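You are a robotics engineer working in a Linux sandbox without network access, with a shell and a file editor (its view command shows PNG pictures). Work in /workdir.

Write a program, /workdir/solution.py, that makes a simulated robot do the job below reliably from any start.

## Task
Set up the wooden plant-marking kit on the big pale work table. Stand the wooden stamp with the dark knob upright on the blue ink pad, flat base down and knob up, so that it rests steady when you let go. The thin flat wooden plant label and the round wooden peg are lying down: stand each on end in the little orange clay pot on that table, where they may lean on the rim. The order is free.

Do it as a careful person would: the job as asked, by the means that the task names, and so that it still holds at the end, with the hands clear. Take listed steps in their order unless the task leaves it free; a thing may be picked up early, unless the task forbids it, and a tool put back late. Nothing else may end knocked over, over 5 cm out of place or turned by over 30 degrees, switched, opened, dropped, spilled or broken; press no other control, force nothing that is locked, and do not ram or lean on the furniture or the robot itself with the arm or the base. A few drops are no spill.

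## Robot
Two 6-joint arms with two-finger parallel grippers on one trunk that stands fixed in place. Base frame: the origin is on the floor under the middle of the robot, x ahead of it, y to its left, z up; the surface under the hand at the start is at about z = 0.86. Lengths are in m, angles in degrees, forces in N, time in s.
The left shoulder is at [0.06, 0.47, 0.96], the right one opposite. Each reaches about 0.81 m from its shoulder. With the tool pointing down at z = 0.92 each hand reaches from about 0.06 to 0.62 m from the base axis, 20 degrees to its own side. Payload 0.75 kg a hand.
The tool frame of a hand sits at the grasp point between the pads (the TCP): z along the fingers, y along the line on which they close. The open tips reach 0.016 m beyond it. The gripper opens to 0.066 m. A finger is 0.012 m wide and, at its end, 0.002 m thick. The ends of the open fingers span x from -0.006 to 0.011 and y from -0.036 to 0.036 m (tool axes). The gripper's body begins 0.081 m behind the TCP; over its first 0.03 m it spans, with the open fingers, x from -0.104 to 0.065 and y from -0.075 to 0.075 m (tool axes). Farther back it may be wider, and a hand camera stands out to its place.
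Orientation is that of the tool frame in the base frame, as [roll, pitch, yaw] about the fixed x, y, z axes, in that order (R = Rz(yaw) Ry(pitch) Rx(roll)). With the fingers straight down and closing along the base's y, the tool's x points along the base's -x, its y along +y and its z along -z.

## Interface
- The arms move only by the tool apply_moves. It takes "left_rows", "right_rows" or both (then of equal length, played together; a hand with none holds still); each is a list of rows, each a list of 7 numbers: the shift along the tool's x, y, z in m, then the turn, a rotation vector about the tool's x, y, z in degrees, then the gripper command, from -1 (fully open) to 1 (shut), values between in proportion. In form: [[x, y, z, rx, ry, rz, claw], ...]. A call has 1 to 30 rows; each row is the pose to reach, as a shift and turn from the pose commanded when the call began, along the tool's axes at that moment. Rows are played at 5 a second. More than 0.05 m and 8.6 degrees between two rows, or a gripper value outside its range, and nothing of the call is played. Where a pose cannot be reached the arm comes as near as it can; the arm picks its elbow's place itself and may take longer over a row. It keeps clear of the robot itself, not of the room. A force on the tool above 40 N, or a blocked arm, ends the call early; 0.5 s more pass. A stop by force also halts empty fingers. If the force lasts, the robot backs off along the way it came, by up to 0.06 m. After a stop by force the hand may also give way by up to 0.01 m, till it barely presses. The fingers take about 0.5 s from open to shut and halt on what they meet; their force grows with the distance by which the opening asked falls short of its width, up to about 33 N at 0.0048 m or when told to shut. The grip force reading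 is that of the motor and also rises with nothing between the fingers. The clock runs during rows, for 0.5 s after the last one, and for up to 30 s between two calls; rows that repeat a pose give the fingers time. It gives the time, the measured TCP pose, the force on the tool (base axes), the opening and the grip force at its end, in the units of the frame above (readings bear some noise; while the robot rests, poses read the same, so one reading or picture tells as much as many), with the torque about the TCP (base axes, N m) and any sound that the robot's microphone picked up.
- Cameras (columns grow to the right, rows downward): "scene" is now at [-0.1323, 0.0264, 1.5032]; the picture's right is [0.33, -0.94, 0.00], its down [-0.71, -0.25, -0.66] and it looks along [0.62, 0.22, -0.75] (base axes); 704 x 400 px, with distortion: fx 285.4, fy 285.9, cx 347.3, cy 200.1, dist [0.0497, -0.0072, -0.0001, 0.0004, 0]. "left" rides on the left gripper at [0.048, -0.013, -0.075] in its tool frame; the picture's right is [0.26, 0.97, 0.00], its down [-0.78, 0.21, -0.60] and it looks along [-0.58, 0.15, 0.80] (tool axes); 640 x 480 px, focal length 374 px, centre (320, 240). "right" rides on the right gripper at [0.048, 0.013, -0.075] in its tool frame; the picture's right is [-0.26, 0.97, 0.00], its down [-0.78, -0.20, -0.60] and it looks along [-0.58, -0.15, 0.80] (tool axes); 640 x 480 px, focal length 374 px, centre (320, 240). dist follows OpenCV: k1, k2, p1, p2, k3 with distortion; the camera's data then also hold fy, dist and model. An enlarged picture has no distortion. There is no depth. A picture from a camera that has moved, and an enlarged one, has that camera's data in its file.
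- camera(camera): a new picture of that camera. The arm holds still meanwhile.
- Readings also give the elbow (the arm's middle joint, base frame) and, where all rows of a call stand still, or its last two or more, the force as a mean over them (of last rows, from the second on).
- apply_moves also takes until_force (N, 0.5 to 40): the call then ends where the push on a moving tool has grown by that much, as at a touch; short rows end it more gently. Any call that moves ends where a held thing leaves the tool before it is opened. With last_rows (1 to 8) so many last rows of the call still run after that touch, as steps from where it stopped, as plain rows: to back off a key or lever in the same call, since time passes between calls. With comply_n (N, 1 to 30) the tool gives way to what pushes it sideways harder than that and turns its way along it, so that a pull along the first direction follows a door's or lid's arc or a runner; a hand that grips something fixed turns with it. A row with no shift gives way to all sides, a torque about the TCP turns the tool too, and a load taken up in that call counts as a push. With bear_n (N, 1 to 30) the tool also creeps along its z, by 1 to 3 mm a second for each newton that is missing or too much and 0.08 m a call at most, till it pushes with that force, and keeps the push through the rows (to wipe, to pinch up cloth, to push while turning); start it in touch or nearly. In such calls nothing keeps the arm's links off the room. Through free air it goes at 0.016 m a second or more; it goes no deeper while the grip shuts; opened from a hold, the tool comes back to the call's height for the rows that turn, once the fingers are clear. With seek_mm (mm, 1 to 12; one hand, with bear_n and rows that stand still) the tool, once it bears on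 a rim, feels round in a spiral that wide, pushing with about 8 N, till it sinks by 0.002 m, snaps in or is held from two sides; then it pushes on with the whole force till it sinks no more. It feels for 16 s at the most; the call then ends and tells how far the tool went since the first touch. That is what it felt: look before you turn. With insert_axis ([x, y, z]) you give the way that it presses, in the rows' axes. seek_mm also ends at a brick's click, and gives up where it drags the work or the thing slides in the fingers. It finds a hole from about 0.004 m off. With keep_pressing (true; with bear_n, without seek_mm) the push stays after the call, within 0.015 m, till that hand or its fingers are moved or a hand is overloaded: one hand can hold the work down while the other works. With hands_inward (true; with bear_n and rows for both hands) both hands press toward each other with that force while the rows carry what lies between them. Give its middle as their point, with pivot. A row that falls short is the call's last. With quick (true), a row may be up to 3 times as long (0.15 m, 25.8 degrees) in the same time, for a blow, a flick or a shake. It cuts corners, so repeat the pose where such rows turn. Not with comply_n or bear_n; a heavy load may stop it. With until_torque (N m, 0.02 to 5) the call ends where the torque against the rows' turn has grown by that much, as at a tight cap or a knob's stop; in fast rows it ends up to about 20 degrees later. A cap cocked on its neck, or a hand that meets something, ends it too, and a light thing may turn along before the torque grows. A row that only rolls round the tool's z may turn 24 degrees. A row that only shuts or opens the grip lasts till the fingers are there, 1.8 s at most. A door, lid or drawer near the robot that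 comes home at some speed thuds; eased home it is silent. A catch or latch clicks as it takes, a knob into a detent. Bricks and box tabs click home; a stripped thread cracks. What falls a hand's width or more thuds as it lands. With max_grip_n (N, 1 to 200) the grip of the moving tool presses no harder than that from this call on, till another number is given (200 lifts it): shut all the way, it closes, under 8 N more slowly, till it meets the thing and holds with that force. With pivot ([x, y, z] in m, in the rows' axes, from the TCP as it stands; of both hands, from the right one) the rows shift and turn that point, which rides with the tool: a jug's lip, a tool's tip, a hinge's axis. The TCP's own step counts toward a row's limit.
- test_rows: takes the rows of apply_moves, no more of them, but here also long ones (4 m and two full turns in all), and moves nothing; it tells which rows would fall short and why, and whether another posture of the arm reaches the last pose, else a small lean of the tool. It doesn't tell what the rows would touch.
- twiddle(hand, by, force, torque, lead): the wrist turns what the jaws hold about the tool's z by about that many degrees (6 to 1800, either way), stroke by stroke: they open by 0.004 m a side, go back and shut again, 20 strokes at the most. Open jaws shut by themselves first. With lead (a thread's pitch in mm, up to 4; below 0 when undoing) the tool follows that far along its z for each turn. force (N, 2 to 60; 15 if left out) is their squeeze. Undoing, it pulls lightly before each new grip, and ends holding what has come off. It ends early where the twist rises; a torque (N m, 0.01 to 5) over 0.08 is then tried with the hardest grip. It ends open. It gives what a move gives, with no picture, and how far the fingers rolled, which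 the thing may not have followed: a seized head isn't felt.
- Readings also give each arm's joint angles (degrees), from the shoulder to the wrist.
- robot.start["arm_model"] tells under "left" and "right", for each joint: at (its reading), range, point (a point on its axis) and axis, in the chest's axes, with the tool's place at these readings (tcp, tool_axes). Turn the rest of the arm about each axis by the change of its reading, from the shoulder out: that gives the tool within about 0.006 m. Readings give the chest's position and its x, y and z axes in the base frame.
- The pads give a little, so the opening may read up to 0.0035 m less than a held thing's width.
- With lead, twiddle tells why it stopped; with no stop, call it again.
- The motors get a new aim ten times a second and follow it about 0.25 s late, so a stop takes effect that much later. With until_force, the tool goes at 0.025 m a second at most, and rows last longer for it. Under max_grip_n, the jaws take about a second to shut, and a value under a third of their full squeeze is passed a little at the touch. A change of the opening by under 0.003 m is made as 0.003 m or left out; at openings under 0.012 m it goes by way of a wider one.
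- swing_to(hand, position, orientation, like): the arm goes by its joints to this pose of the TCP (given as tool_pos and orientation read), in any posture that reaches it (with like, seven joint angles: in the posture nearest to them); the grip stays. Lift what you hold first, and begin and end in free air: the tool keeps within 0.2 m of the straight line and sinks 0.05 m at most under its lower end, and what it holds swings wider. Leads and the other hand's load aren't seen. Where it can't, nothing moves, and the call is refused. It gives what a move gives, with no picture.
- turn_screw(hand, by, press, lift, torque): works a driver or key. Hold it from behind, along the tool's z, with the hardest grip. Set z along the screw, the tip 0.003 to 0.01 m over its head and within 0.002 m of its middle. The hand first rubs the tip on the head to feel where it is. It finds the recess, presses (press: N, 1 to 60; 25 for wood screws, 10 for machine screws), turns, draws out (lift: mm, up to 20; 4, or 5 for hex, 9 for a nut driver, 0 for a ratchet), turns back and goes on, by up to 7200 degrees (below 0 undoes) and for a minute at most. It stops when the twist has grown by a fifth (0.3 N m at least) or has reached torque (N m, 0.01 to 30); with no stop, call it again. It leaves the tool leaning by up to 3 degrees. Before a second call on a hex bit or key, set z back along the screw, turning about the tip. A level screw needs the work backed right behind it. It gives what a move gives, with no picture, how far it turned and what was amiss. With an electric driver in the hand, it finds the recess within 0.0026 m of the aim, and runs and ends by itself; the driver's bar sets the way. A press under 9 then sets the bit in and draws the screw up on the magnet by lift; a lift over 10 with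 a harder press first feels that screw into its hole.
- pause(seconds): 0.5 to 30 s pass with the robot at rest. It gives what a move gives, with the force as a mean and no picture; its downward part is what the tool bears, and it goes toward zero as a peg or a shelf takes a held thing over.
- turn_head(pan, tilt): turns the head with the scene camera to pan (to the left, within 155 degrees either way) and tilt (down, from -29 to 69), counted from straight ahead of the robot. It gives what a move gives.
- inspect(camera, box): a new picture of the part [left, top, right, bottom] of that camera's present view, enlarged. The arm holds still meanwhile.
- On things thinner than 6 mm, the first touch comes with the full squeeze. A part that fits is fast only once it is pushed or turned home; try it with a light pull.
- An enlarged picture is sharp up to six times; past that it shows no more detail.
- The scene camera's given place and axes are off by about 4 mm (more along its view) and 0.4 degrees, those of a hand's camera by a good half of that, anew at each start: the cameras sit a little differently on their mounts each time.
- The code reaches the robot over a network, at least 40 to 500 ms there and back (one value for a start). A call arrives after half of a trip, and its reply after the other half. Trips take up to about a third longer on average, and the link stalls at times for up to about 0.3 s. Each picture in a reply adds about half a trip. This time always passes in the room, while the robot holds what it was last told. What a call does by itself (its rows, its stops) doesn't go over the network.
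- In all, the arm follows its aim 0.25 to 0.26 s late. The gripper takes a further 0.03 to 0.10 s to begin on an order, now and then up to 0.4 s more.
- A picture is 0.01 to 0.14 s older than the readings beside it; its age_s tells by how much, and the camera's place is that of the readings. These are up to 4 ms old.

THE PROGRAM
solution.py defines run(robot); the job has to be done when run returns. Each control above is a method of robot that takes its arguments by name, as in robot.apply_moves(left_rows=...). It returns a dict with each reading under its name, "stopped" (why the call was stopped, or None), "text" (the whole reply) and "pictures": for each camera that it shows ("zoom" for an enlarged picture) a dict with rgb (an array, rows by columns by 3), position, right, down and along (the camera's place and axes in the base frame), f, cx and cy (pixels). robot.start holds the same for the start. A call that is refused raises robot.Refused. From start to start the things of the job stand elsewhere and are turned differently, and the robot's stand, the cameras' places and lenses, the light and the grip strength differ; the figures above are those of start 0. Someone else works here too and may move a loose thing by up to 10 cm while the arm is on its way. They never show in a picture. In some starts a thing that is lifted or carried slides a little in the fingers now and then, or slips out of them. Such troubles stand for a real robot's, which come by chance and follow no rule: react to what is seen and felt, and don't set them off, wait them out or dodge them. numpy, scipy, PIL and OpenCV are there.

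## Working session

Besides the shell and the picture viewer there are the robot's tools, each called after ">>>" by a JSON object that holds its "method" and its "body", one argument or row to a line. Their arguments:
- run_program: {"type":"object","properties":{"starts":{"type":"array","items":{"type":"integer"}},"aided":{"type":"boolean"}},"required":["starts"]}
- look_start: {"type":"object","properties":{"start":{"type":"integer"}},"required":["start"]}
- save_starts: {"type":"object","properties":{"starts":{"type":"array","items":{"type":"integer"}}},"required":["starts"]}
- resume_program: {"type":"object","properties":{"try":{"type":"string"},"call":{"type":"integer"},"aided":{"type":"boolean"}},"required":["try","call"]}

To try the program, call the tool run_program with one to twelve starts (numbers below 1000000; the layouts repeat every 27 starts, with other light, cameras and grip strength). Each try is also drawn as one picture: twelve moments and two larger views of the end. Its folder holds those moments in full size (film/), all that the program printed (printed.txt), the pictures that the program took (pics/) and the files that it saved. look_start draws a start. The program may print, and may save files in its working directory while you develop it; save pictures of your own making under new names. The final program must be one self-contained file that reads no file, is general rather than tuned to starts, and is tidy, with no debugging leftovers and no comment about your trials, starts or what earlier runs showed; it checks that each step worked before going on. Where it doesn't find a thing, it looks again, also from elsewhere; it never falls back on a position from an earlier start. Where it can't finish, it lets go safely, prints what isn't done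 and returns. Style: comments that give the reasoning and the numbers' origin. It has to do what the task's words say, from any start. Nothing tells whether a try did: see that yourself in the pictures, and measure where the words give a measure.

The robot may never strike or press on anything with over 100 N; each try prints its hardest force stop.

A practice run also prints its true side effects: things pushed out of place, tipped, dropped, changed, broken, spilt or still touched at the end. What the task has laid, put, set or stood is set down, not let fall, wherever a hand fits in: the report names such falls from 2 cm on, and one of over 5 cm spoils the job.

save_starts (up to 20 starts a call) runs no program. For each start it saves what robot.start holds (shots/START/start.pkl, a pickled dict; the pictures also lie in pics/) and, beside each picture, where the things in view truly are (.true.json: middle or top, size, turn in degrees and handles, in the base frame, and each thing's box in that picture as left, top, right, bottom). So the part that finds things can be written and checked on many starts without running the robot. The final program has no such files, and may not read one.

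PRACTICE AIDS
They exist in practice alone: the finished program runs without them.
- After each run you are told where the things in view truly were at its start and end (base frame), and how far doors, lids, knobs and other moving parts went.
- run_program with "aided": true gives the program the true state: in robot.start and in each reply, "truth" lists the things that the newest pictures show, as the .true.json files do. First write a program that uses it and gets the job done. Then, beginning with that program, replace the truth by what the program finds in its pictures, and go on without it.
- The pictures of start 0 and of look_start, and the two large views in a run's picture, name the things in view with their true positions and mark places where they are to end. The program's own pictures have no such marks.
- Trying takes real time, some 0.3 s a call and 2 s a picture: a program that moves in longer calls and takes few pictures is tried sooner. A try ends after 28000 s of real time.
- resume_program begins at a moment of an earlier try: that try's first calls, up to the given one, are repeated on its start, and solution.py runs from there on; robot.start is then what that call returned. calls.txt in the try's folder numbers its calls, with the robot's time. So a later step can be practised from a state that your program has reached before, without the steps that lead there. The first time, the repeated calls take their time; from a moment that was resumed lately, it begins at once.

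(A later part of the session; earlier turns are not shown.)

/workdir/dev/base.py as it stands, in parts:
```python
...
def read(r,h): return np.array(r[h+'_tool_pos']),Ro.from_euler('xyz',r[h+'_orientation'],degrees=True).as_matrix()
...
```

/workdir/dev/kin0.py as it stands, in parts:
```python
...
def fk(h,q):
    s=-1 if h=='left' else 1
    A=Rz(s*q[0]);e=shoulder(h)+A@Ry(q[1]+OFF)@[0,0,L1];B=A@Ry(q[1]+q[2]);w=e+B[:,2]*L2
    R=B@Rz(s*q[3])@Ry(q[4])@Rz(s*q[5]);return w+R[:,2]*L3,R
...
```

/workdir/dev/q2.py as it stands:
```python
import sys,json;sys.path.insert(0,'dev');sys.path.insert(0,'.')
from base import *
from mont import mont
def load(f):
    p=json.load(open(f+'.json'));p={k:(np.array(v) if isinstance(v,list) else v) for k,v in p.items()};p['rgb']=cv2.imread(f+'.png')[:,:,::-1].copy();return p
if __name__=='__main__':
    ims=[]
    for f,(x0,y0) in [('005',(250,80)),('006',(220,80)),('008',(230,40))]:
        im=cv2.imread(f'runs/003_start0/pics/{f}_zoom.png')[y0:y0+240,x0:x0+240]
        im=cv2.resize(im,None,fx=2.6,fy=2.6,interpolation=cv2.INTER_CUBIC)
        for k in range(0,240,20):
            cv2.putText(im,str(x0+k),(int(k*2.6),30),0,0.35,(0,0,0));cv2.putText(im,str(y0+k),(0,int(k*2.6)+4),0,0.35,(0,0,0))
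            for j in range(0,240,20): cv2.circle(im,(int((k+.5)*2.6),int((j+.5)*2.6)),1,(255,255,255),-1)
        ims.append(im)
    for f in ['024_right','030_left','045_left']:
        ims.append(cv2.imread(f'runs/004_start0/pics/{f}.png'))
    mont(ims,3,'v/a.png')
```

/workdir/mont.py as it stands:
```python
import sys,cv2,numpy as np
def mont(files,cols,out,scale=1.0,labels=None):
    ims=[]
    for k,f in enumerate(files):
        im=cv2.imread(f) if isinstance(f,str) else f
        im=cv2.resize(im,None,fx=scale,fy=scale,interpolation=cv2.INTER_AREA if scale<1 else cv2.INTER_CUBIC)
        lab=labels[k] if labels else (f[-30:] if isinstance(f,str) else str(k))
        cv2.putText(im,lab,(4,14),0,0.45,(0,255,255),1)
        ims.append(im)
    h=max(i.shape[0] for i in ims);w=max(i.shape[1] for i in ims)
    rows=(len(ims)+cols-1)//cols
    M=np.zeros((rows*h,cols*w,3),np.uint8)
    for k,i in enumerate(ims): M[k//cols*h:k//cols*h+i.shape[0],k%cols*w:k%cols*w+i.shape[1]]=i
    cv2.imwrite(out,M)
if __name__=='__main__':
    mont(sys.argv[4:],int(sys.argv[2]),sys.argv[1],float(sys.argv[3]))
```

```bash
cd /workdir && cat dev/fit0.py && cat dev/e4.py && cat dev/q7.py && python3 -c "
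import json,glob
print(open('shots/0/pics/000_scene.true.json').read()[:2500])
"
```

```text
import sys,json;sys.path.insert(0,'dev');sys.path.insert(0,'.')
from base import *
from mont import mont
from q2 import load
from scipy.optimize import least_squares
from scipy.ndimage import map_coordinates
import itertools
def box(a,b,z0,z1): return np.array([[x*a/2,y*b/2,z] for x in(-1,1) for y in(-1,1) for z in(z0,z1)])
def lathe(prof,n=24):
    a=np.arange(n)*2*np.pi/n
    return np.vstack([np.c_[r*np.cos(a),r*np.sin(a),np.full(n,z)] for r,z in prof])
def shapes(d):
    ball=lathe([(d['br']*np.sin(t),0.05-d['br']+d['br']*np.cos(t)) for t in np.linspace(0.2,np.pi-.2,8)],12)
    body=lathe([(d['pr']-.002,-.05),(d['pr'],-.047),(d['pr'],0.05-2*d['br']-.003),(d['pr']-.002,0.05-2*d['br'])],12)
    lay=lambda P:P[:,[2,0,1]]+[0,0,d['pr']]
    return {'plant label':[box(.018,.12,0,.004)],
     'ink pad':[box(d['pa'],d['pb'],0,d['ph']),box(.077,.052,.012,.015)],
     'seedling pot':[lathe([(d['r0'],0),(d['r1'],d['zc'])]),lathe([(d['r2'],d['zc']),(d['r3'],.068)])],
     'dolly peg':[lay(ball),lay(body)],
     'rubber stamp':[box(d['sa'],d['sb'],0,d['sh']),lathe([(d['n0'],d['sh']),(d['n1'],d['kz0'])]),lathe([(d['n1'],d['kz0']),(d['kr'],d['kz']),(d['kt'],.072)])]}
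D0=dict(br=.007,pr=.007,pa=.085,pb=.06,ph=.012,r0=.024,r1=.033,zc=.054,r2=.036,r3=.037,sa=.05,sb=.028,sh=.018,n0=.007,n1=.006,kz0=.042,kr=.0135,kz=.056,kt=.0115)
def camx(p,e,about=None):
    Q=Ro.from_rotvec(e[:3],degrees=True).as_matrix();a=p['position'] if about is None else about
    q=dict(p);q['position']=a+Q@(p['position']-a)+np.array(e[3:6])/1000
    for k in('right','down','along'):q[k]=Q@p[k]
    return q
def contour(p,parts,step=4):
    hs=[]
    for P in parts:
        uv=proj(p,P);i=cv2.convexHull(uv.astype('f4'),returnPoints=False)[:,0];hs.append((i,uv[i]))
    out=[]
    for k,(i,h) in enumerate(hs):
        c=h.mean(0)
        for a in range(len(i)):
            b=(a+1)%len(i);e=h[b]-h[a];l=np.linalg.norm(e);n=np.array([e[1],-e[0]])/max(l,1e-9)
            if n@(h[a]-c)<0:n=-n
            m=int(l/step+np.random.rand())
            for t in (np.arange(m)+.5)/max(m,1):
                u=h[a]+t*e
                if all(j==k or cv2.pointPolygonTest(g.astype('f4'),tuple(map(float,u)),True)<-2 for j,(_,g) in enumerate(hs)):
                    out.append((k,i[a],i[b],t,u,n))
    return out
def feat(rgb,s=1):
    f=np.log(cv2.GaussianBlur(rgb.astype('f4'),(0,0),s)+8)
    return np.dstack([f[...,0]-f[...,1],f[...,2]-f[...,1],f[...,1]*.3])
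def search(F,C,rng,bad):
    u=np.array([c[4] for c in C]);n=np.array([c[5] for c in C]);s=np.arange(-rng,rng+.1,.5)
    P=u[:,None]+s[None,:,None]*n[:,None]
    V=np.stack([map_coordinates(F[...,k],[P[...,1]-.5,P[...,0]-.5],order=1,mode='nearest') for k in range(3)],-1)
    B=map_coordinates(bad,[P[...,1],P[...,0]],order=0,cval=1).max(1)
    G=np.linalg.norm(np.gradient(V,axis=1),axis=2)*np.exp(-.5*(s/rng)**2)
    k=G.argmax(1);return u+s[k][:,None]*n,(B==0)&(G.max(1)>.004)
def world(d,T): 
    S=shapes(d);return {n:[P@Rz(T[n]['yaw']).T+[*T[n]['centre'][:2],.86] for P in S[n]] for n in S}
def draw(p,W):
    im=np.ascontiguousarray(p['rgb'][:,:,::-1])
    for n,parts in W.items():
        if (parts[0][0]-p['position'])@p['along']<.03:continue
        for c in contour(p,parts,3):
            if np.abs(c[4]).max()<2000: cv2.circle(im,tuple(int(x) for x in c[4]),0,(0,255,0),-1)
    return im
T={t['name']:t for t in json.load(open('shots/0/pics/000_scene.true.json'))['things']}
if __name__=='__main__':
    names=['rubber stamp','ink pad','dolly peg','seedling pot','plant label']
    pics=[load(f'runs/003_start0/pics/00{k}_zoom') for k in range(5,10)]
    keys=list(D0);x=np.r_[np.zeros(6),np.zeros(len(keys)),np.zeros(10)]
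    # start: picture is about 27 px higher than predicted
    x[:3]=-0.8*pics[0]['right']
    def unpack(x):
        d={k:D0[k]+x[6+i]/1000 for i,k in enumerate(keys)};TT={n:dict(T[n],centre=np.array(T[n]['centre'][:2])+x[-10:].reshape(5,2)[i]/1000) for i,n in enumerate(names)}
        return d,world(d,TT)
    for rng in [25,20,15,10,6,4,3,3]:
        d,W=unpack(x);M=[]
        for n,p in zip(names,pics):
            C=contour(camx(p,x),W[n]);t,ok=search(feat(p['rgb']),C,rng,np.zeros(p['rgb'].shape[:2]));M.append(([c for c,o in zip(C,ok) if o],t[ok]))
        def res(x):
            d,W=unpack(x);r=[]
            for n,p,(C,t) in zip(names,pics,M):
                U=[proj(camx(p,x),P) for P in W[n]]
                r+=[((1-c[3])*U[c[0]][c[1]]+c[3]*U[c[0]][c[2]]-tt)@c[5] for c,tt in zip(C,t)]
            return np.r_[r,x[:3]/.4,x[3:6]/4,x[6:-10]/(1 if rng<7 else .02),x[-10:]/.2]
        o=least_squares(res,x,loss='cauchy',f_scale=rng/4,diff_step=None,max_nfev=6);x=o.x
        print(rng,x[:6],np.median(abs(o.fun)))
    d,W=unpack(x);print({k:round(float(v),4) for k,v in d.items()},x[-10:])
    mont([cv2.resize(draw(camx(p,x),W)[30:300,160:520],None,fx=1.7,fy=1.7) for p in pics],3,'v/a.png')
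def run(robot):
    A={h:Arm(robot,h) for h in('left','right')};log=[];T={}
    def shot(c,box=None,h='right'):
        r=robot.camera(camera=c) if box is None else robot.inspect(camera=c,box=[int(b) for b in box])
        for t in r['truth']:T[t['name']]=t
        p=list(r['pictures'].values())[0]
        log.append(dict(cam=c,box=box,pic=p,truth=dict(T),read={k:v for k,v in A[h].last.items() if k!='pictures'}))
        return p
    def park(h): goq(A[h],ik(h,np.array([.25,.55 if h=='left' else -.55,1.16]),ori(0,0)))
    park('left');park('right')
    robot.turn_head(pan=0,tilt=45)
    p=shot('scene')
    def zoom(X,w,h='left'):
        u,v=proj(p,np.array(X))[0];shot('scene',[u-w,v-w*0.568,u+w,v+w*0.568],h)
    zoom([.65,.06,1.05],110);zoom([.65,.45,1.05],120)
    c=np.array([.3,0.08,1.07]);ray=c-p['position'];ray/=np.linalg.norm(ray);z=np.array([0,-1.,0]);z-=ray*(ray@z);z/=np.linalg.norm(z)
    for x,g in((-ray,-1),(-ray,.45),(np.cross(ray,z),.45),(-np.cross(ray,z),-1)):
        R=np.c_[x,np.cross(z,x),z];q=ik('left',c+z*.1,R);goq(A['left'],q,g);zoom(c,100)
    park('left')
    for h,pos,az,t in(('right',[.38,-.25,1.1],50,25),('right',[.42,-.22,1.05],60,10),('left',[.38,.33,1.1],-50,25),('left',[.4,.1,1.1],20,20)):
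        goq(A[h],ik(h,np.array(pos),ori(az,t)),-1);shot(h,h=h);park(h)
    pickle.dump(log,open('log.pkl','wb'))
import sys;sys.path.insert(0,'dev');sys.path.insert(0,'.')
from fit1 import *
np.set_printoptions(precision=2)
S={}
for s in [0,17,23,9]:
    log=pickle.load(open(f'runs/005_start{s}/log.pkl','rb'));W=world(D1,log[-1]['truth'])
    for k,e in enumerate(log):
        if k==0:continue
        p=e['pic'];h=e['cam'];about=read(e['read'],h)[0] if h!='scene' else p['position']
        o=fitcam(p,W,about,h!='scene',(3,10) if h!='scene' else(.4,4))
        if o is None or o[2]>.75:continue
        q=camx(p,o[0],about);F=np.dstack(chroma(p['rgb']));bad=fingers(p['rgb']);sh=bad.shape
        al=sum(sil(q,W[n],sh) for n in W)>0
        for n in W:
            parts=[W[n][:1],W[n][1:]] if n=='rubber stamp' else [W[n]]
            for i,P in enumerate(parts):
                m=sil(q,P,sh)
                if n=='rubber stamp' and i==0:m&=1-cv2.dilate(sil(q,parts[1],sh),np.ones((3,3)))
                m=(cv2.erode(m,np.ones((5,5)))>0)&(bad==0)
                if m.sum()>40:S.setdefault((n,i),[]).append(np.percentile(F[m],[5,50,95],axis=0))
        ring=(cv2.dilate(al.astype('u1'),np.ones((25,25)))>0)&~(cv2.dilate(al.astype('u1'),np.ones((7,7)))>0)&(bad==0)
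        S.setdefault('ring',[]).append(np.percentile(F[ring],[5,50,95],axis=0))
        if h!='scene':S.setdefault('finger',[]).append(np.percentile(F[cv2.erode(bad,np.ones((15,15)))>0],[1,50,99],axis=0))
for n,v in S.items():
    v=np.array(v);print(n,len(v))
    for c in range(3):print('   ','abl'[c],'p5',np.percentile(v[:,0,c],[10,50]),'med',np.percentile(v[:,1,c],[2,50,98]),'p95',np.percentile(v[:,2,c],[50,90]))
for k in(1,):
    log=pickle.load(open('runs/006_start17/log.pkl','rb'));p=log[1]['pic'];F=np.dstack(chroma(p['rgb']))
    print('green',F[320,305],F[340,390],'handle',F[320,348],'red',F[330,20],'mug',F[300,460],'cupboard',F[100,100])
{"time_s": 0.0, "things": [{"name": "rubber stamp", "centre": [0.306, 0.234, 0.896], "size": [0.05, 0.028, 0.072], "yaw": -30.0, "tilt": 0, "foot_top_z": [0.86, 0.932], "box": [319, 200, 337, 226]}, {"name": "ink pad", "centre": [0.546, 0.146, 0.867], "size": [0.085, 0.06, 0.015], "yaw": -108.0, "tilt": 0, "foot_top_z": [0.86, 0.875], "box": [365, 159, 397, 181]}, {"name": "dolly peg", "centre": [0.368, -0.087, 0.867], "size": [0.1, 0.015, 0.015], "yaw": 133.0, "tilt": 0, "foot_top_z": [0.86, 0.875], "box": [432, 224, 464, 240]}, {"name": "seedling pot", "centre": [0.358, 0.096, 0.894], "size": [0.074, 0.074, 0.068], "yaw": 80.0, "tilt": 0, "foot_top_z": [0.86, 0.928], "box": [369, 192, 397, 225]}, {"name": "plant label", "centre": [0.258, -0.02, 0.862], "size": [0.018, 0.12, 0.004], "yaw": -145.0, "tilt": 0, "foot_top_z": [0.86, 0.864], "box": [392, 251, 439, 270]}, {"name": "coffee mill crank", "centre": [0.619, -0.04, 1.051], "handles": [[0.573, -0.04, 0.965]], "moves": "turns", "axis": [1.0, 0.0, 0.0], "pivot": [0.635, -0.04, 1.06], "now": 0.0, "shut_open": [0.0, 360.0], "box": [422, 76, 500, 145]}, {"name": "grain mill crank",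 "centre": [0.597, 0.357, 0.965], "handles": [[0.573, 0.36, 0.925]], "moves": "turns", "axis": [1.0, 0.0, 0.0], "pivot": [0.635, 0.36, 1.06], "now": 0.0, "shut_open": [0.0, 360.0], "box": [315, 90, 333, 144]}]}
```

View /workdir/start0/pics/000_scene.png

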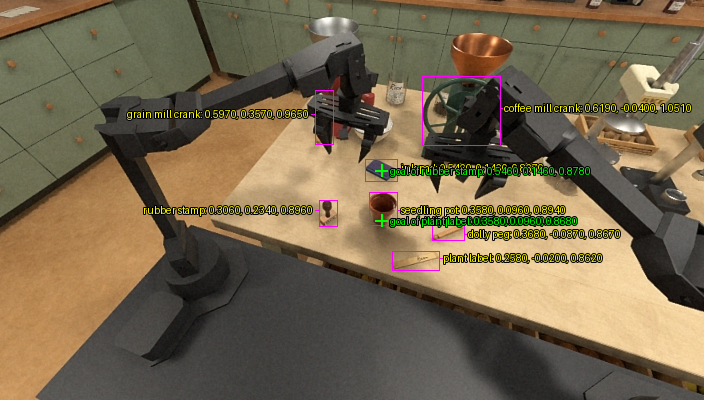

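```bash
cd /workdir && ls runs/005_start17/pics | grep png; python3 mont.py v/a.png 3 0.8 $(ls runs/005_start17/pics/*.png | sed -n 4,12p); python3 - <<'E'
import json,glob,numpy as np
for s in range(27):
    T={}
    for f in glob.glob(f'shots/{s}/pics/*.true.json'):
        for t in json.load(open(f))['things']:T[t['name']]=t
    o=[]
    for n in ['rubber stamp','ink pad','seedling pot','dolly peg','plant label']:
        t=T.get(n);o.append('%s %.2f %5.2f %4d'%(n.split()[1][:3],*t['centre'][:2],t['yaw']) if t else '-')
    g=T.get('coffee mill crank');print(s,' | '.join(o),g and g['pivot'][:2])
E
```

```text
000_left.png
000_right.png
000_scene.png
005_scene.png
006_zoom.png
007_zoom.png
009_left.png
012_left.png
014_left.png
016_left.png
019_left.png
025_right.png
027_right.png
029_right.png
034_right.png
038_right.png
0 sta 0.31  0.23  -30 | pad 0.55  0.15 -108 | pot 0.36  0.10   80 | peg 0.37 -0.09  133 | lab 0.26 -0.02 -145 [0.635, -0.04]
1 sta 0.28  0.08   -3 | pad 0.52  0.08   34 | pot 0.34 -0.06  147 | peg 0.25 -0.28   84 | lab 0.25 -0.02  173 [0.635, -0.04]
2 sta 0.37  0.43   23 | pad 0.43  0.33 -162 | pot 0.48  0.16    8 | peg 0.29  0.06  128 | lab 0.25  0.23  130 None
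3 sta 0.40  0.29  -23 | pad 0.51  0.23  166 | pot 0.35  0.17  -84 | peg 0.34 -0.01 -136 | lab 0.24  0.13 -122 None
4 sta 0.33  0.24   79 | pad 0.55  0.18 -179 | pot 0.44  0.06 -161 | peg 0.33  0.06    6 | lab 0.25  0.15  -26 None
5 sta 0.38  0.36   98 | pad 0.42  0.23 -164 | pot 0.49  0.07  -55 | peg 0.30  0.10  -27 | lab 0.24  0.26  164 None
6 sta 0.32  0.24  150 | pad 0.60  0.13   77 | pot 0.45  0.13   13 | peg 0.41 -0.19  139 | lab 0.33 -0.05   44 [0.685, 0.01]
7 sta 0.36  0.20  -83 | pad 0.53  0.30 -111 | pot 0.47  0.02  -80 | peg 0.52 -0.12  155 | lab 0.32 -0.02  -42 [0.635, 0.01]
8 sta 0.44  0.27   67 | pad 0.54  0.22    5 | pot 0.40  0.12 -116 | peg 0.28  0.14 -175 | lab 0.25  0.27  -48 None
9 sta 0.34  0.10 -135 | pad 0.33  0.32 -170 | pot 0.43 -0.05 -173 | peg 0.25 -0.07   22 | lab 0.34 -0.01 -173 [0.635, 0.06]
10 sta 0.30 -0.08   72 | pad 0.41  0.05 -132 | pot 0.43 -0.16    2 | peg 0.35 -0.38 -171 | lab 0.24 -0.21  170 None
11 sta 0.38  0.03  114 | pad 0.52  0.12  167 | pot 0.33 -0.20   20 | peg 0.25 -0.30  176 | lab 0.34 -0.08  -69 [0.635, -0.04]
12 sta 0.30  0.37  -96 | pad 0.36  0.24   13 | pot 0.47  0.09 -123 | peg 0.36 -0.01   15 | lab 0.31  0.15  -49 None
13 sta 0.41  0.10 -140 | pad 0.56  0.07  -73 | pot 0.56 -0.18  178 | peg 0.41 -0.38   67 | lab 0.25 -0.20   41 [0.635, -0.04]
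14 sta 0.31  0.08  163 | pad 0.48  0.17  100 | pot 0.58 -0.07  107 | peg 0.57 -0.24  135 | lab 0.31 -0.13  -70 [0.685, -0.24]
15 sta 0.28  0.41   80 | pad 0.53  0.30  124 | pot 0.39  0.19   83 | peg 0.37  0.02 -136 | lab 0.29  0.10 -174 None
16 sta 0.44  0.15   88 | pad 0.52  0.26   56 | pot 0.56 -0.07 -117 | peg 0.43 -0.23  -64 | lab 0.33  0.09  105 [0.635, -0.04]
17 sta 0.42  0.11  -19 | pad 0.52  0.08   55 | pot 0.50 -0.06   87 | peg 0.49 -0.23 -177 | lab 0.42 -0.05  -13 [0.635, 0.06]
18 sta 0.30  0.35  -20 | pad 0.37  0.47  -79 | pot 0.48  0.22  -96 | peg 0.44  0.04   -1 | lab 0.28  0.20  152 None
19 sta 0.38  0.14   15 | pad 0.49  0.12  -62 | pot 0.51 -0.12   10 | peg 0.48 -0.24   41 | lab 0.39 -0.08   -9 [0.685, 0.06]
20 sta 0.38  0.10  -99 | pad 0.49  0.00   72 | pot 0.48 -0.15   29 | peg 0.51 -0.28 -118 | lab 0.32 -0.02  172 [0.685, 0.06]
21 sta 0.38  0.32   51 | pad 0.54  0.35   15 | pot 0.61  0.14  -80 | peg 0.37 -0.14  -72 | lab 0.47  0.14  139 [0.635, 0.06]
22 sta 0.24 -0.14 -129 | pad 0.58 -0.02  162 | pot 0.42 -0.23  -95 | peg 0.45 -0.42  -52 | lab 0.29 -0.05  169 [0.635, -0.04]
23 sta 0.25  0.01   48 | pad 0.41  0.14 -179 | pot 0.36 -0.07 -167 | peg 0.46 -0.22   48 | lab 0.29 -0.12  168 [0.635, 0.01]
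24 sta 0.43  0.45   -6 | pad 0.44  0.36  -90 | pot 0.30  0.17  159 | peg 0.30  0.05  145 | lab 0.33  0.34    7 None
25 sta 0.36  0.20   58 | pad 0.45  0.18  -61 | pot 0.34 -0.01  -24 | peg 0.46 -0.09 -120 | lab 0.23  0.19  -19 [0.635, 0.01]
26 sta 0.30  0.09 -180 | pad 0.55  0.07 -132 | pot 0.52 -0.07   -3 | peg 0.42 -0.18 -139 | lab 0.35  0.00  -22 [0.685, -0.04]
```

View /workdir/v/a.png

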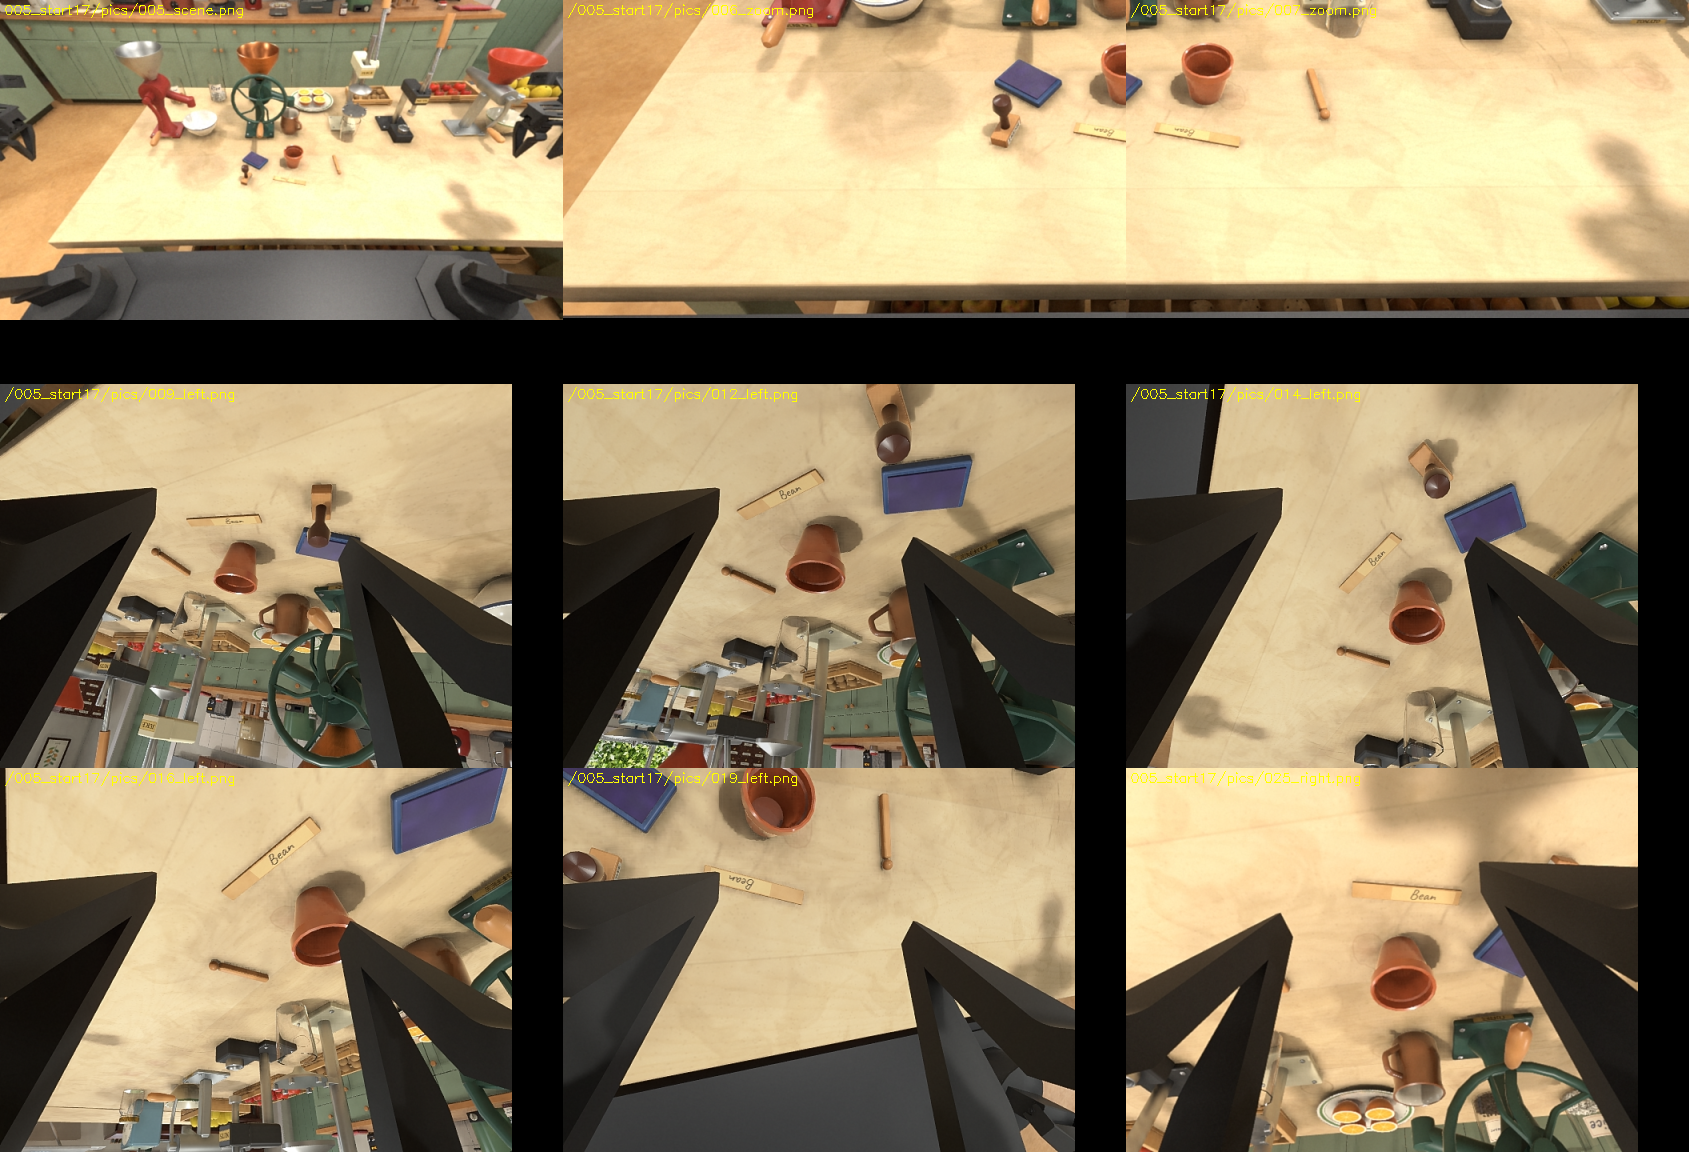

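```bash
mkdir -p /workdir/src && cd /workdir && cat > src/a_geom.py <<'E'
"""Set up the plant-marking kit: the stamp onto the ink pad, the peg and the label into the pot.

The head camera surveys the table and fixes the frame that all work is done in. Each arm is
matched to that frame by its hand camera, because its motors misread the hand by several degrees.
One thing at a time is planned, picked, carried and set down; then the table is surveyed anew,
so whatever was moved or has slipped is simply found where it now is and done again.
Lengths are in m and angles in degrees; a pose is a 4 x 4 matrix in the base frame.
"""
from collections import namedtuple

import cv2
import numpy as np
from scipy.ndimage import map_coordinates
from scipy.sparse.csgraph import dijkstra
from scipy.spatial.transform import Rotation

TABLE = 0.86  # height of the table top, from the robot's description
X, Y, Z = range(3)


class Setback(Exception):
    """A step did not work as planned; the table has to be looked at again."""


# ---------------------------------------------------------------------------------- poses

def turn(axis, angle):
    """Poses turned about X, Y or Z, for an angle or an array of them."""
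    a = np.radians(angle)
    i, j = (axis + 1) % 3, (axis + 2) % 3
    pose = np.tile(np.eye(4), np.shape(a) + (1, 1))
    pose[..., i, i] = pose[..., j, j] = np.cos(a)
    pose[..., j, i], pose[..., i, j] = np.sin(a), -np.sin(a)
    return pose


def shift(x=0.0, y=0.0, z=0.0):
    """Poses shifted by numbers or arrays."""
    offset = np.stack(np.broadcast_arrays(x, y, z), -1)
    pose = np.tile(np.eye(4), offset.shape[:-1] + (1, 1))
    pose[..., :3, 3] = offset
    return pose


def pointing(heading, tilt):
    """The tool tilted from straight down toward a heading, its fingers closing level."""
    return turn(Z, heading) @ turn(Y, 180 - np.asarray(tilt))


def twisted(twist, pivot):
    """The motion that turns by twist[:3] (radians) about a pivot and shifts by twist[3:]."""
    pose = np.eye(4)
    pose[:3, :3] = Rotation.from_rotvec(twist[:3]).as_matrix()
    pose[:3, 3] = pivot - pose[:3, :3] @ pivot + twist[3:]
    return pose


def place(pose):
    return pose[..., :3, 3]


def carry(pose, points):
    """Points given in a pose's frame, in the frame outside it."""
    return points @ np.swapaxes(pose[..., :3, :3], -1, -2) + place(pose)[..., None, :]


def step_between(a, b):
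    """Shift and rotation vector from pose a to pose b, along a's axes."""
    step = np.linalg.inv(a) @ b
    return place(step), Rotation.from_matrix(step[:3, :3]).as_rotvec(degrees=True)


def blend(a, b, share):
    offset, rotation = step_between(a, b)
    return a @ twisted(np.r_[np.radians(rotation), offset] * share, np.zeros(3))


def grid(*axes):
    """All combinations of the given values, one flat array for each."""
    return [m.ravel() for m in np.meshgrid(*axes, indexing="ij")]


def ramp(value, zero, one):
    return np.clip((value - zero) / (one - zero), 0, 1)


def norm(vectors):
    return np.linalg.norm(vectors, axis=-1)


# --------------------------------------------------------------------------------- the kit

Part = namedtuple("Part", "colour round points")  # a convex piece of a thing


def block(colour, length, width, low, high):
    return Part(colour, False, np.column_stack(
        grid([-length / 2, length / 2], [-width / 2, width / 2], [low, high])))


def lathed(colour, *profile):
    """A round piece through the given (radius, height) pairs."""
    a = np.linspace(0, 2 * np.pi, 20, endpoint=False)
    return Part(colour, True, np.vstack(
        [np.c_[r * np.cos(a), r * np.sin(a), np.full(20, z)] for r, z in profile]))


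# Sizes are those of the outlines in enlarged pictures. Each thing's frame has its origin in the
# middle of its foot and z up through it, as it is to stand in the end.
SHAPES = {
    "pad": [block("blue", 0.085, 0.056, 0, 0.011), block("blue", 0.077, 0.052, 0.011, 0.015)],
    "pot": [lathed("clay", (0.025, 0), (0.033, 0.054)),
            lathed("clay", (0.0366, 0.054), (0.037, 0.068))],
    "stamp": [block("wood", 0.0495, 0.022, 0, 0.018),
              lathed("knob", (0.007, 0.018), (0.006, 0.042)),
              lathed("knob", (0.006, 0.042), (0.0138, 0.056), (0.0115, 0.072))],
    "peg": [lathed("wood", (0.0045, 0), (0.0065, 0.003), (0.0065, 0.082), (0.0045, 0.085)),
            lathed("wood", (0.004, 0.0864), (0.0066, 0.0893), (0.0074, 0.0926),
                   (0.0066, 0.0959), (0.003, 0.0994))],
    "label": [block("pale", 0.004, 0.018, 0, 0.12)],
}
HEIGHT = {"pad": 0.015, "pot": 0.068, "stamp": 0.072, "peg": 0.1, "label": 0.12}
WIDTH = {"stamp": 0.0276, "peg": 0.013, "label": 0.018}  # between the fingers
KNOB = 0.056  # height of the knob's widest ring
POT_FLOOR, POT_FLOOR_RADIUS, POT_MOUTH_RADIUS = 0.007, 0.02, 0.031
GOAL = {"stamp": "pad", "peg": "pot", "label": "pot"}


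class Thing:
    def __init__(self, kind, pose):
        self.kind, self.pose = kind, pose

    def at(self, height):
        """The point of its axis at that height over its foot."""
        return place(self.pose) + height * self.pose[:3, Z]

    @property
    def middle(self):
        return self.at(HEIGHT[self.kind] / 2)

    @property
    def lean(self):
        return np.degrees(np.arccos(np.clip(self.pose[2, Z], -1, 1)))

    def moved(self, motion):
        return Thing(self.kind, motion @ self.pose)

    def reversed(self):
        """The same place taken up with the ends swapped."""
        return Thing(self.kind, self.pose @ shift(z=HEIGHT[self.kind]) @ turn(X, 180))

    def parts(self):
        return [part._replace(points=carry(self.pose, part.points)) for part in SHAPES[self.kind]]

    def solids(self):
        return [Solid(self.pose, part.points.min(0), part.points.max(0), part.round)
                for part in SHAPES[self.kind]]


class Solid:
    """A box, or a cylinder along its frame's z, for the arm to keep clear of."""

    def __init__(self, pose, low, high, is_round=False):
        low, high = np.array(low), np.array(high)
        self.inward = np.linalg.inv(pose @ shift(*(low + high) / 2))
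        self.half, self.round = (high - low) / 2, is_round

    def distance(self, points):
        local = np.abs(points @ self.inward[:3, :3].T + place(self.inward))
        x, y, z = np.moveaxis(local - self.half, -1, 0)
        if self.round:
            x = y = np.hypot(local[..., X], local[..., Y]) - self.half[X]
        outside = np.maximum(x, 0) ** 2 + np.maximum(z, 0) ** 2
        if not self.round:
            outside += np.maximum(y, 0) ** 2
        return np.sqrt(outside) + np.minimum(np.maximum(np.maximum(x, y), z), 0)

E
python3 - <<'E'
import json,glob,numpy as np,pickle
zs=set()
for s in range(40):
    for t in json.load(open(f'shots/{s}/pics/000_scene.true.json'))['things']:
        if 'foot_top_z' in t: zs.add(t['foot_top_z'][0])
        if 'now' in t: zs.add(('now',t['now']))
print(zs)
st=pickle.load(open('shots/3/start.pkl','rb'))
print([k for k in st]); print(st['arm_model']['left'])
P=np.array([np.r_[pickle.load(open(f'shots/{s}/start.pkl','rb'))['left_tool_pos'],pickle.load(open(f'shots/{s}/start.pkl','rb'))['right_tool_pos']] for s in range(40)])
print(P.min(0),P.max(0))
E
```

```text
{0.86, ('now', 0.0)}
['stopped', 'text', 'clock', 'left_tool_pos', 'left_orientation', 'left_wrist_force', 'left_wrist_torque', 'left_opening', 'left_grasp_force', 'left_joint angles', 'left_elbow', 'right_tool_pos', 'right_orientation', 'right_wrist_force', 'right_wrist_torque', 'right_opening', 'right_grasp_force', 'right_joint angles', 'right_elbow', 'chest position', 'chest axes', 'head pan, tilt', 'pictures', 'arm_model']
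{'at': [36.89, -8.18, 0.0, 88.69, 0.08, 100.08, 36.84], 'range': [[-175.0, 175.0], [-104.0, 70.0], [0.0, 0.0], [2.0, 178.0], [-175.0, 175.0], [-105.0, 126.0], [-175.0, 175.0]], 'point': [[0.06, 0.47, -0.048], [0.06, 0.47, 0.0], [0.06, 0.47, 0.0], [0.073, 0.4603, 0.3054], [0.2307, 0.3418, 0.3384], [0.3096, 0.2826, 0.3549], [0.3087, 0.2832, 0.2502]], 'axis': [[0.0, 0.0, -1.0], [0.6003, 0.7998, 0.0], [0.0, 0.0, 0.0], [0.6003, 0.7998, 0.0], [-0.7888, 0.5921, -0.165], [0.6005, 0.7996, -0.0014], [0.009, -0.005, 0.9999]], 'slides': [False, False, False, False, False, False, False], 'tcp': [0.3079, 0.2836, 0.1552], 'tool_axes': [[-1.0, 0.0004, 0.0082], [0.0004, 1.0, 0.005], [-0.0082, 0.005, -1.0]]}
[ 0.25    0.04    1.1101  0.2554 -0.4706  1.1132] [ 0.4044  0.4766  1.2074  0.3839 -0.0387  1.1586]
```

```bash
cd /workdir && cat > dev/q8.py <<'E'
import sys;sys.path.insert(0,'dev')
from base import *
exec(open('dev/kin0.py').read())
from scipy.optimize import minimize
D=[d for d in pickle.load(open('dev/errs.pkl','rb')) if d[5]<.8]
def J(h,q):
    p,R=fk(h,q);o=[]
    for e in np.eye(6):
        p2,R2=fk(h,q+e*.01);o.append(np.r_[Ro.from_matrix(R2@R.T).as_rotvec(degrees=True),(p2-p)*1000]/.01)
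    return np.c_[np.array(o).T,np.r_[np.zeros((3,3)),np.eye(3)]]
G={}
for s,h,q,x,H,m in D:G.setdefault((s,h),[]).append((q,x,np.linalg.inv(H),J(h,q)))
def run(th,ou,pr=False):
    th=np.exp(th);ll=0;E=[]
    for (s,h),L in G.items():
        P=np.diag(np.r_[th[:6],th[6],th[6],th[6]]**2)
        A=J(h,np.array([40,15,65,0,100,0.]))[3:];K=P@A.T@np.linalg.inv(A@P@A.T+np.eye(3)*th[7]**2);P=P-K@A@P
        x=np.zeros(9);ql=None
        for k,(q,z,C,A) in enumerate(L):
            Q=np.diag(np.r_[[th[8]]*3,[th[9]]*3,[th[10]]*3]**2)
            if ou: C=C+A@Q@A.T
            elif ql is not None: P=P+Q*np.abs(q-ql).max()/60
            ql=q;S=A@P@A.T+C;r=z-A@x;ll+=r@np.linalg.solve(S,r)+np.log(np.linalg.det(S))
            if k>0:E.append(r)
            K=P@A.T@np.linalg.inv(S);x=x+K@r;P=P-K@A@P
    if pr:print(ou,round(ll),th.round(2),'rms',np.sqrt((np.array(E)**2).mean(0)).round(1),len(E))
    return ll
for ou in(0,1):
    t0=np.log([1,1,1.2,2,1.6,3,6,7,.2,.5,2]);o=minimize(lambda t:run(t,ou)+((t-t0)**2).sum(),t0,method='Powell',options=dict(maxfev=700));run(o.x,ou,True)
E
python3 dev/q8.py
```

```text
0 477 [0.55 0.92 0.74 3.59 1.63 2.6  5.94 3.17 0.05 0.19 1.21] rms [0.8 0.9 0.6 4.1 4.  2.2] 31
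1 462 [0.48 1.14 0.9  3.35 1.47 2.58 7.   2.75 0.05 0.22 1.33] rms [0.7 0.9 0.6 4.2 4.  2.3] 31
```

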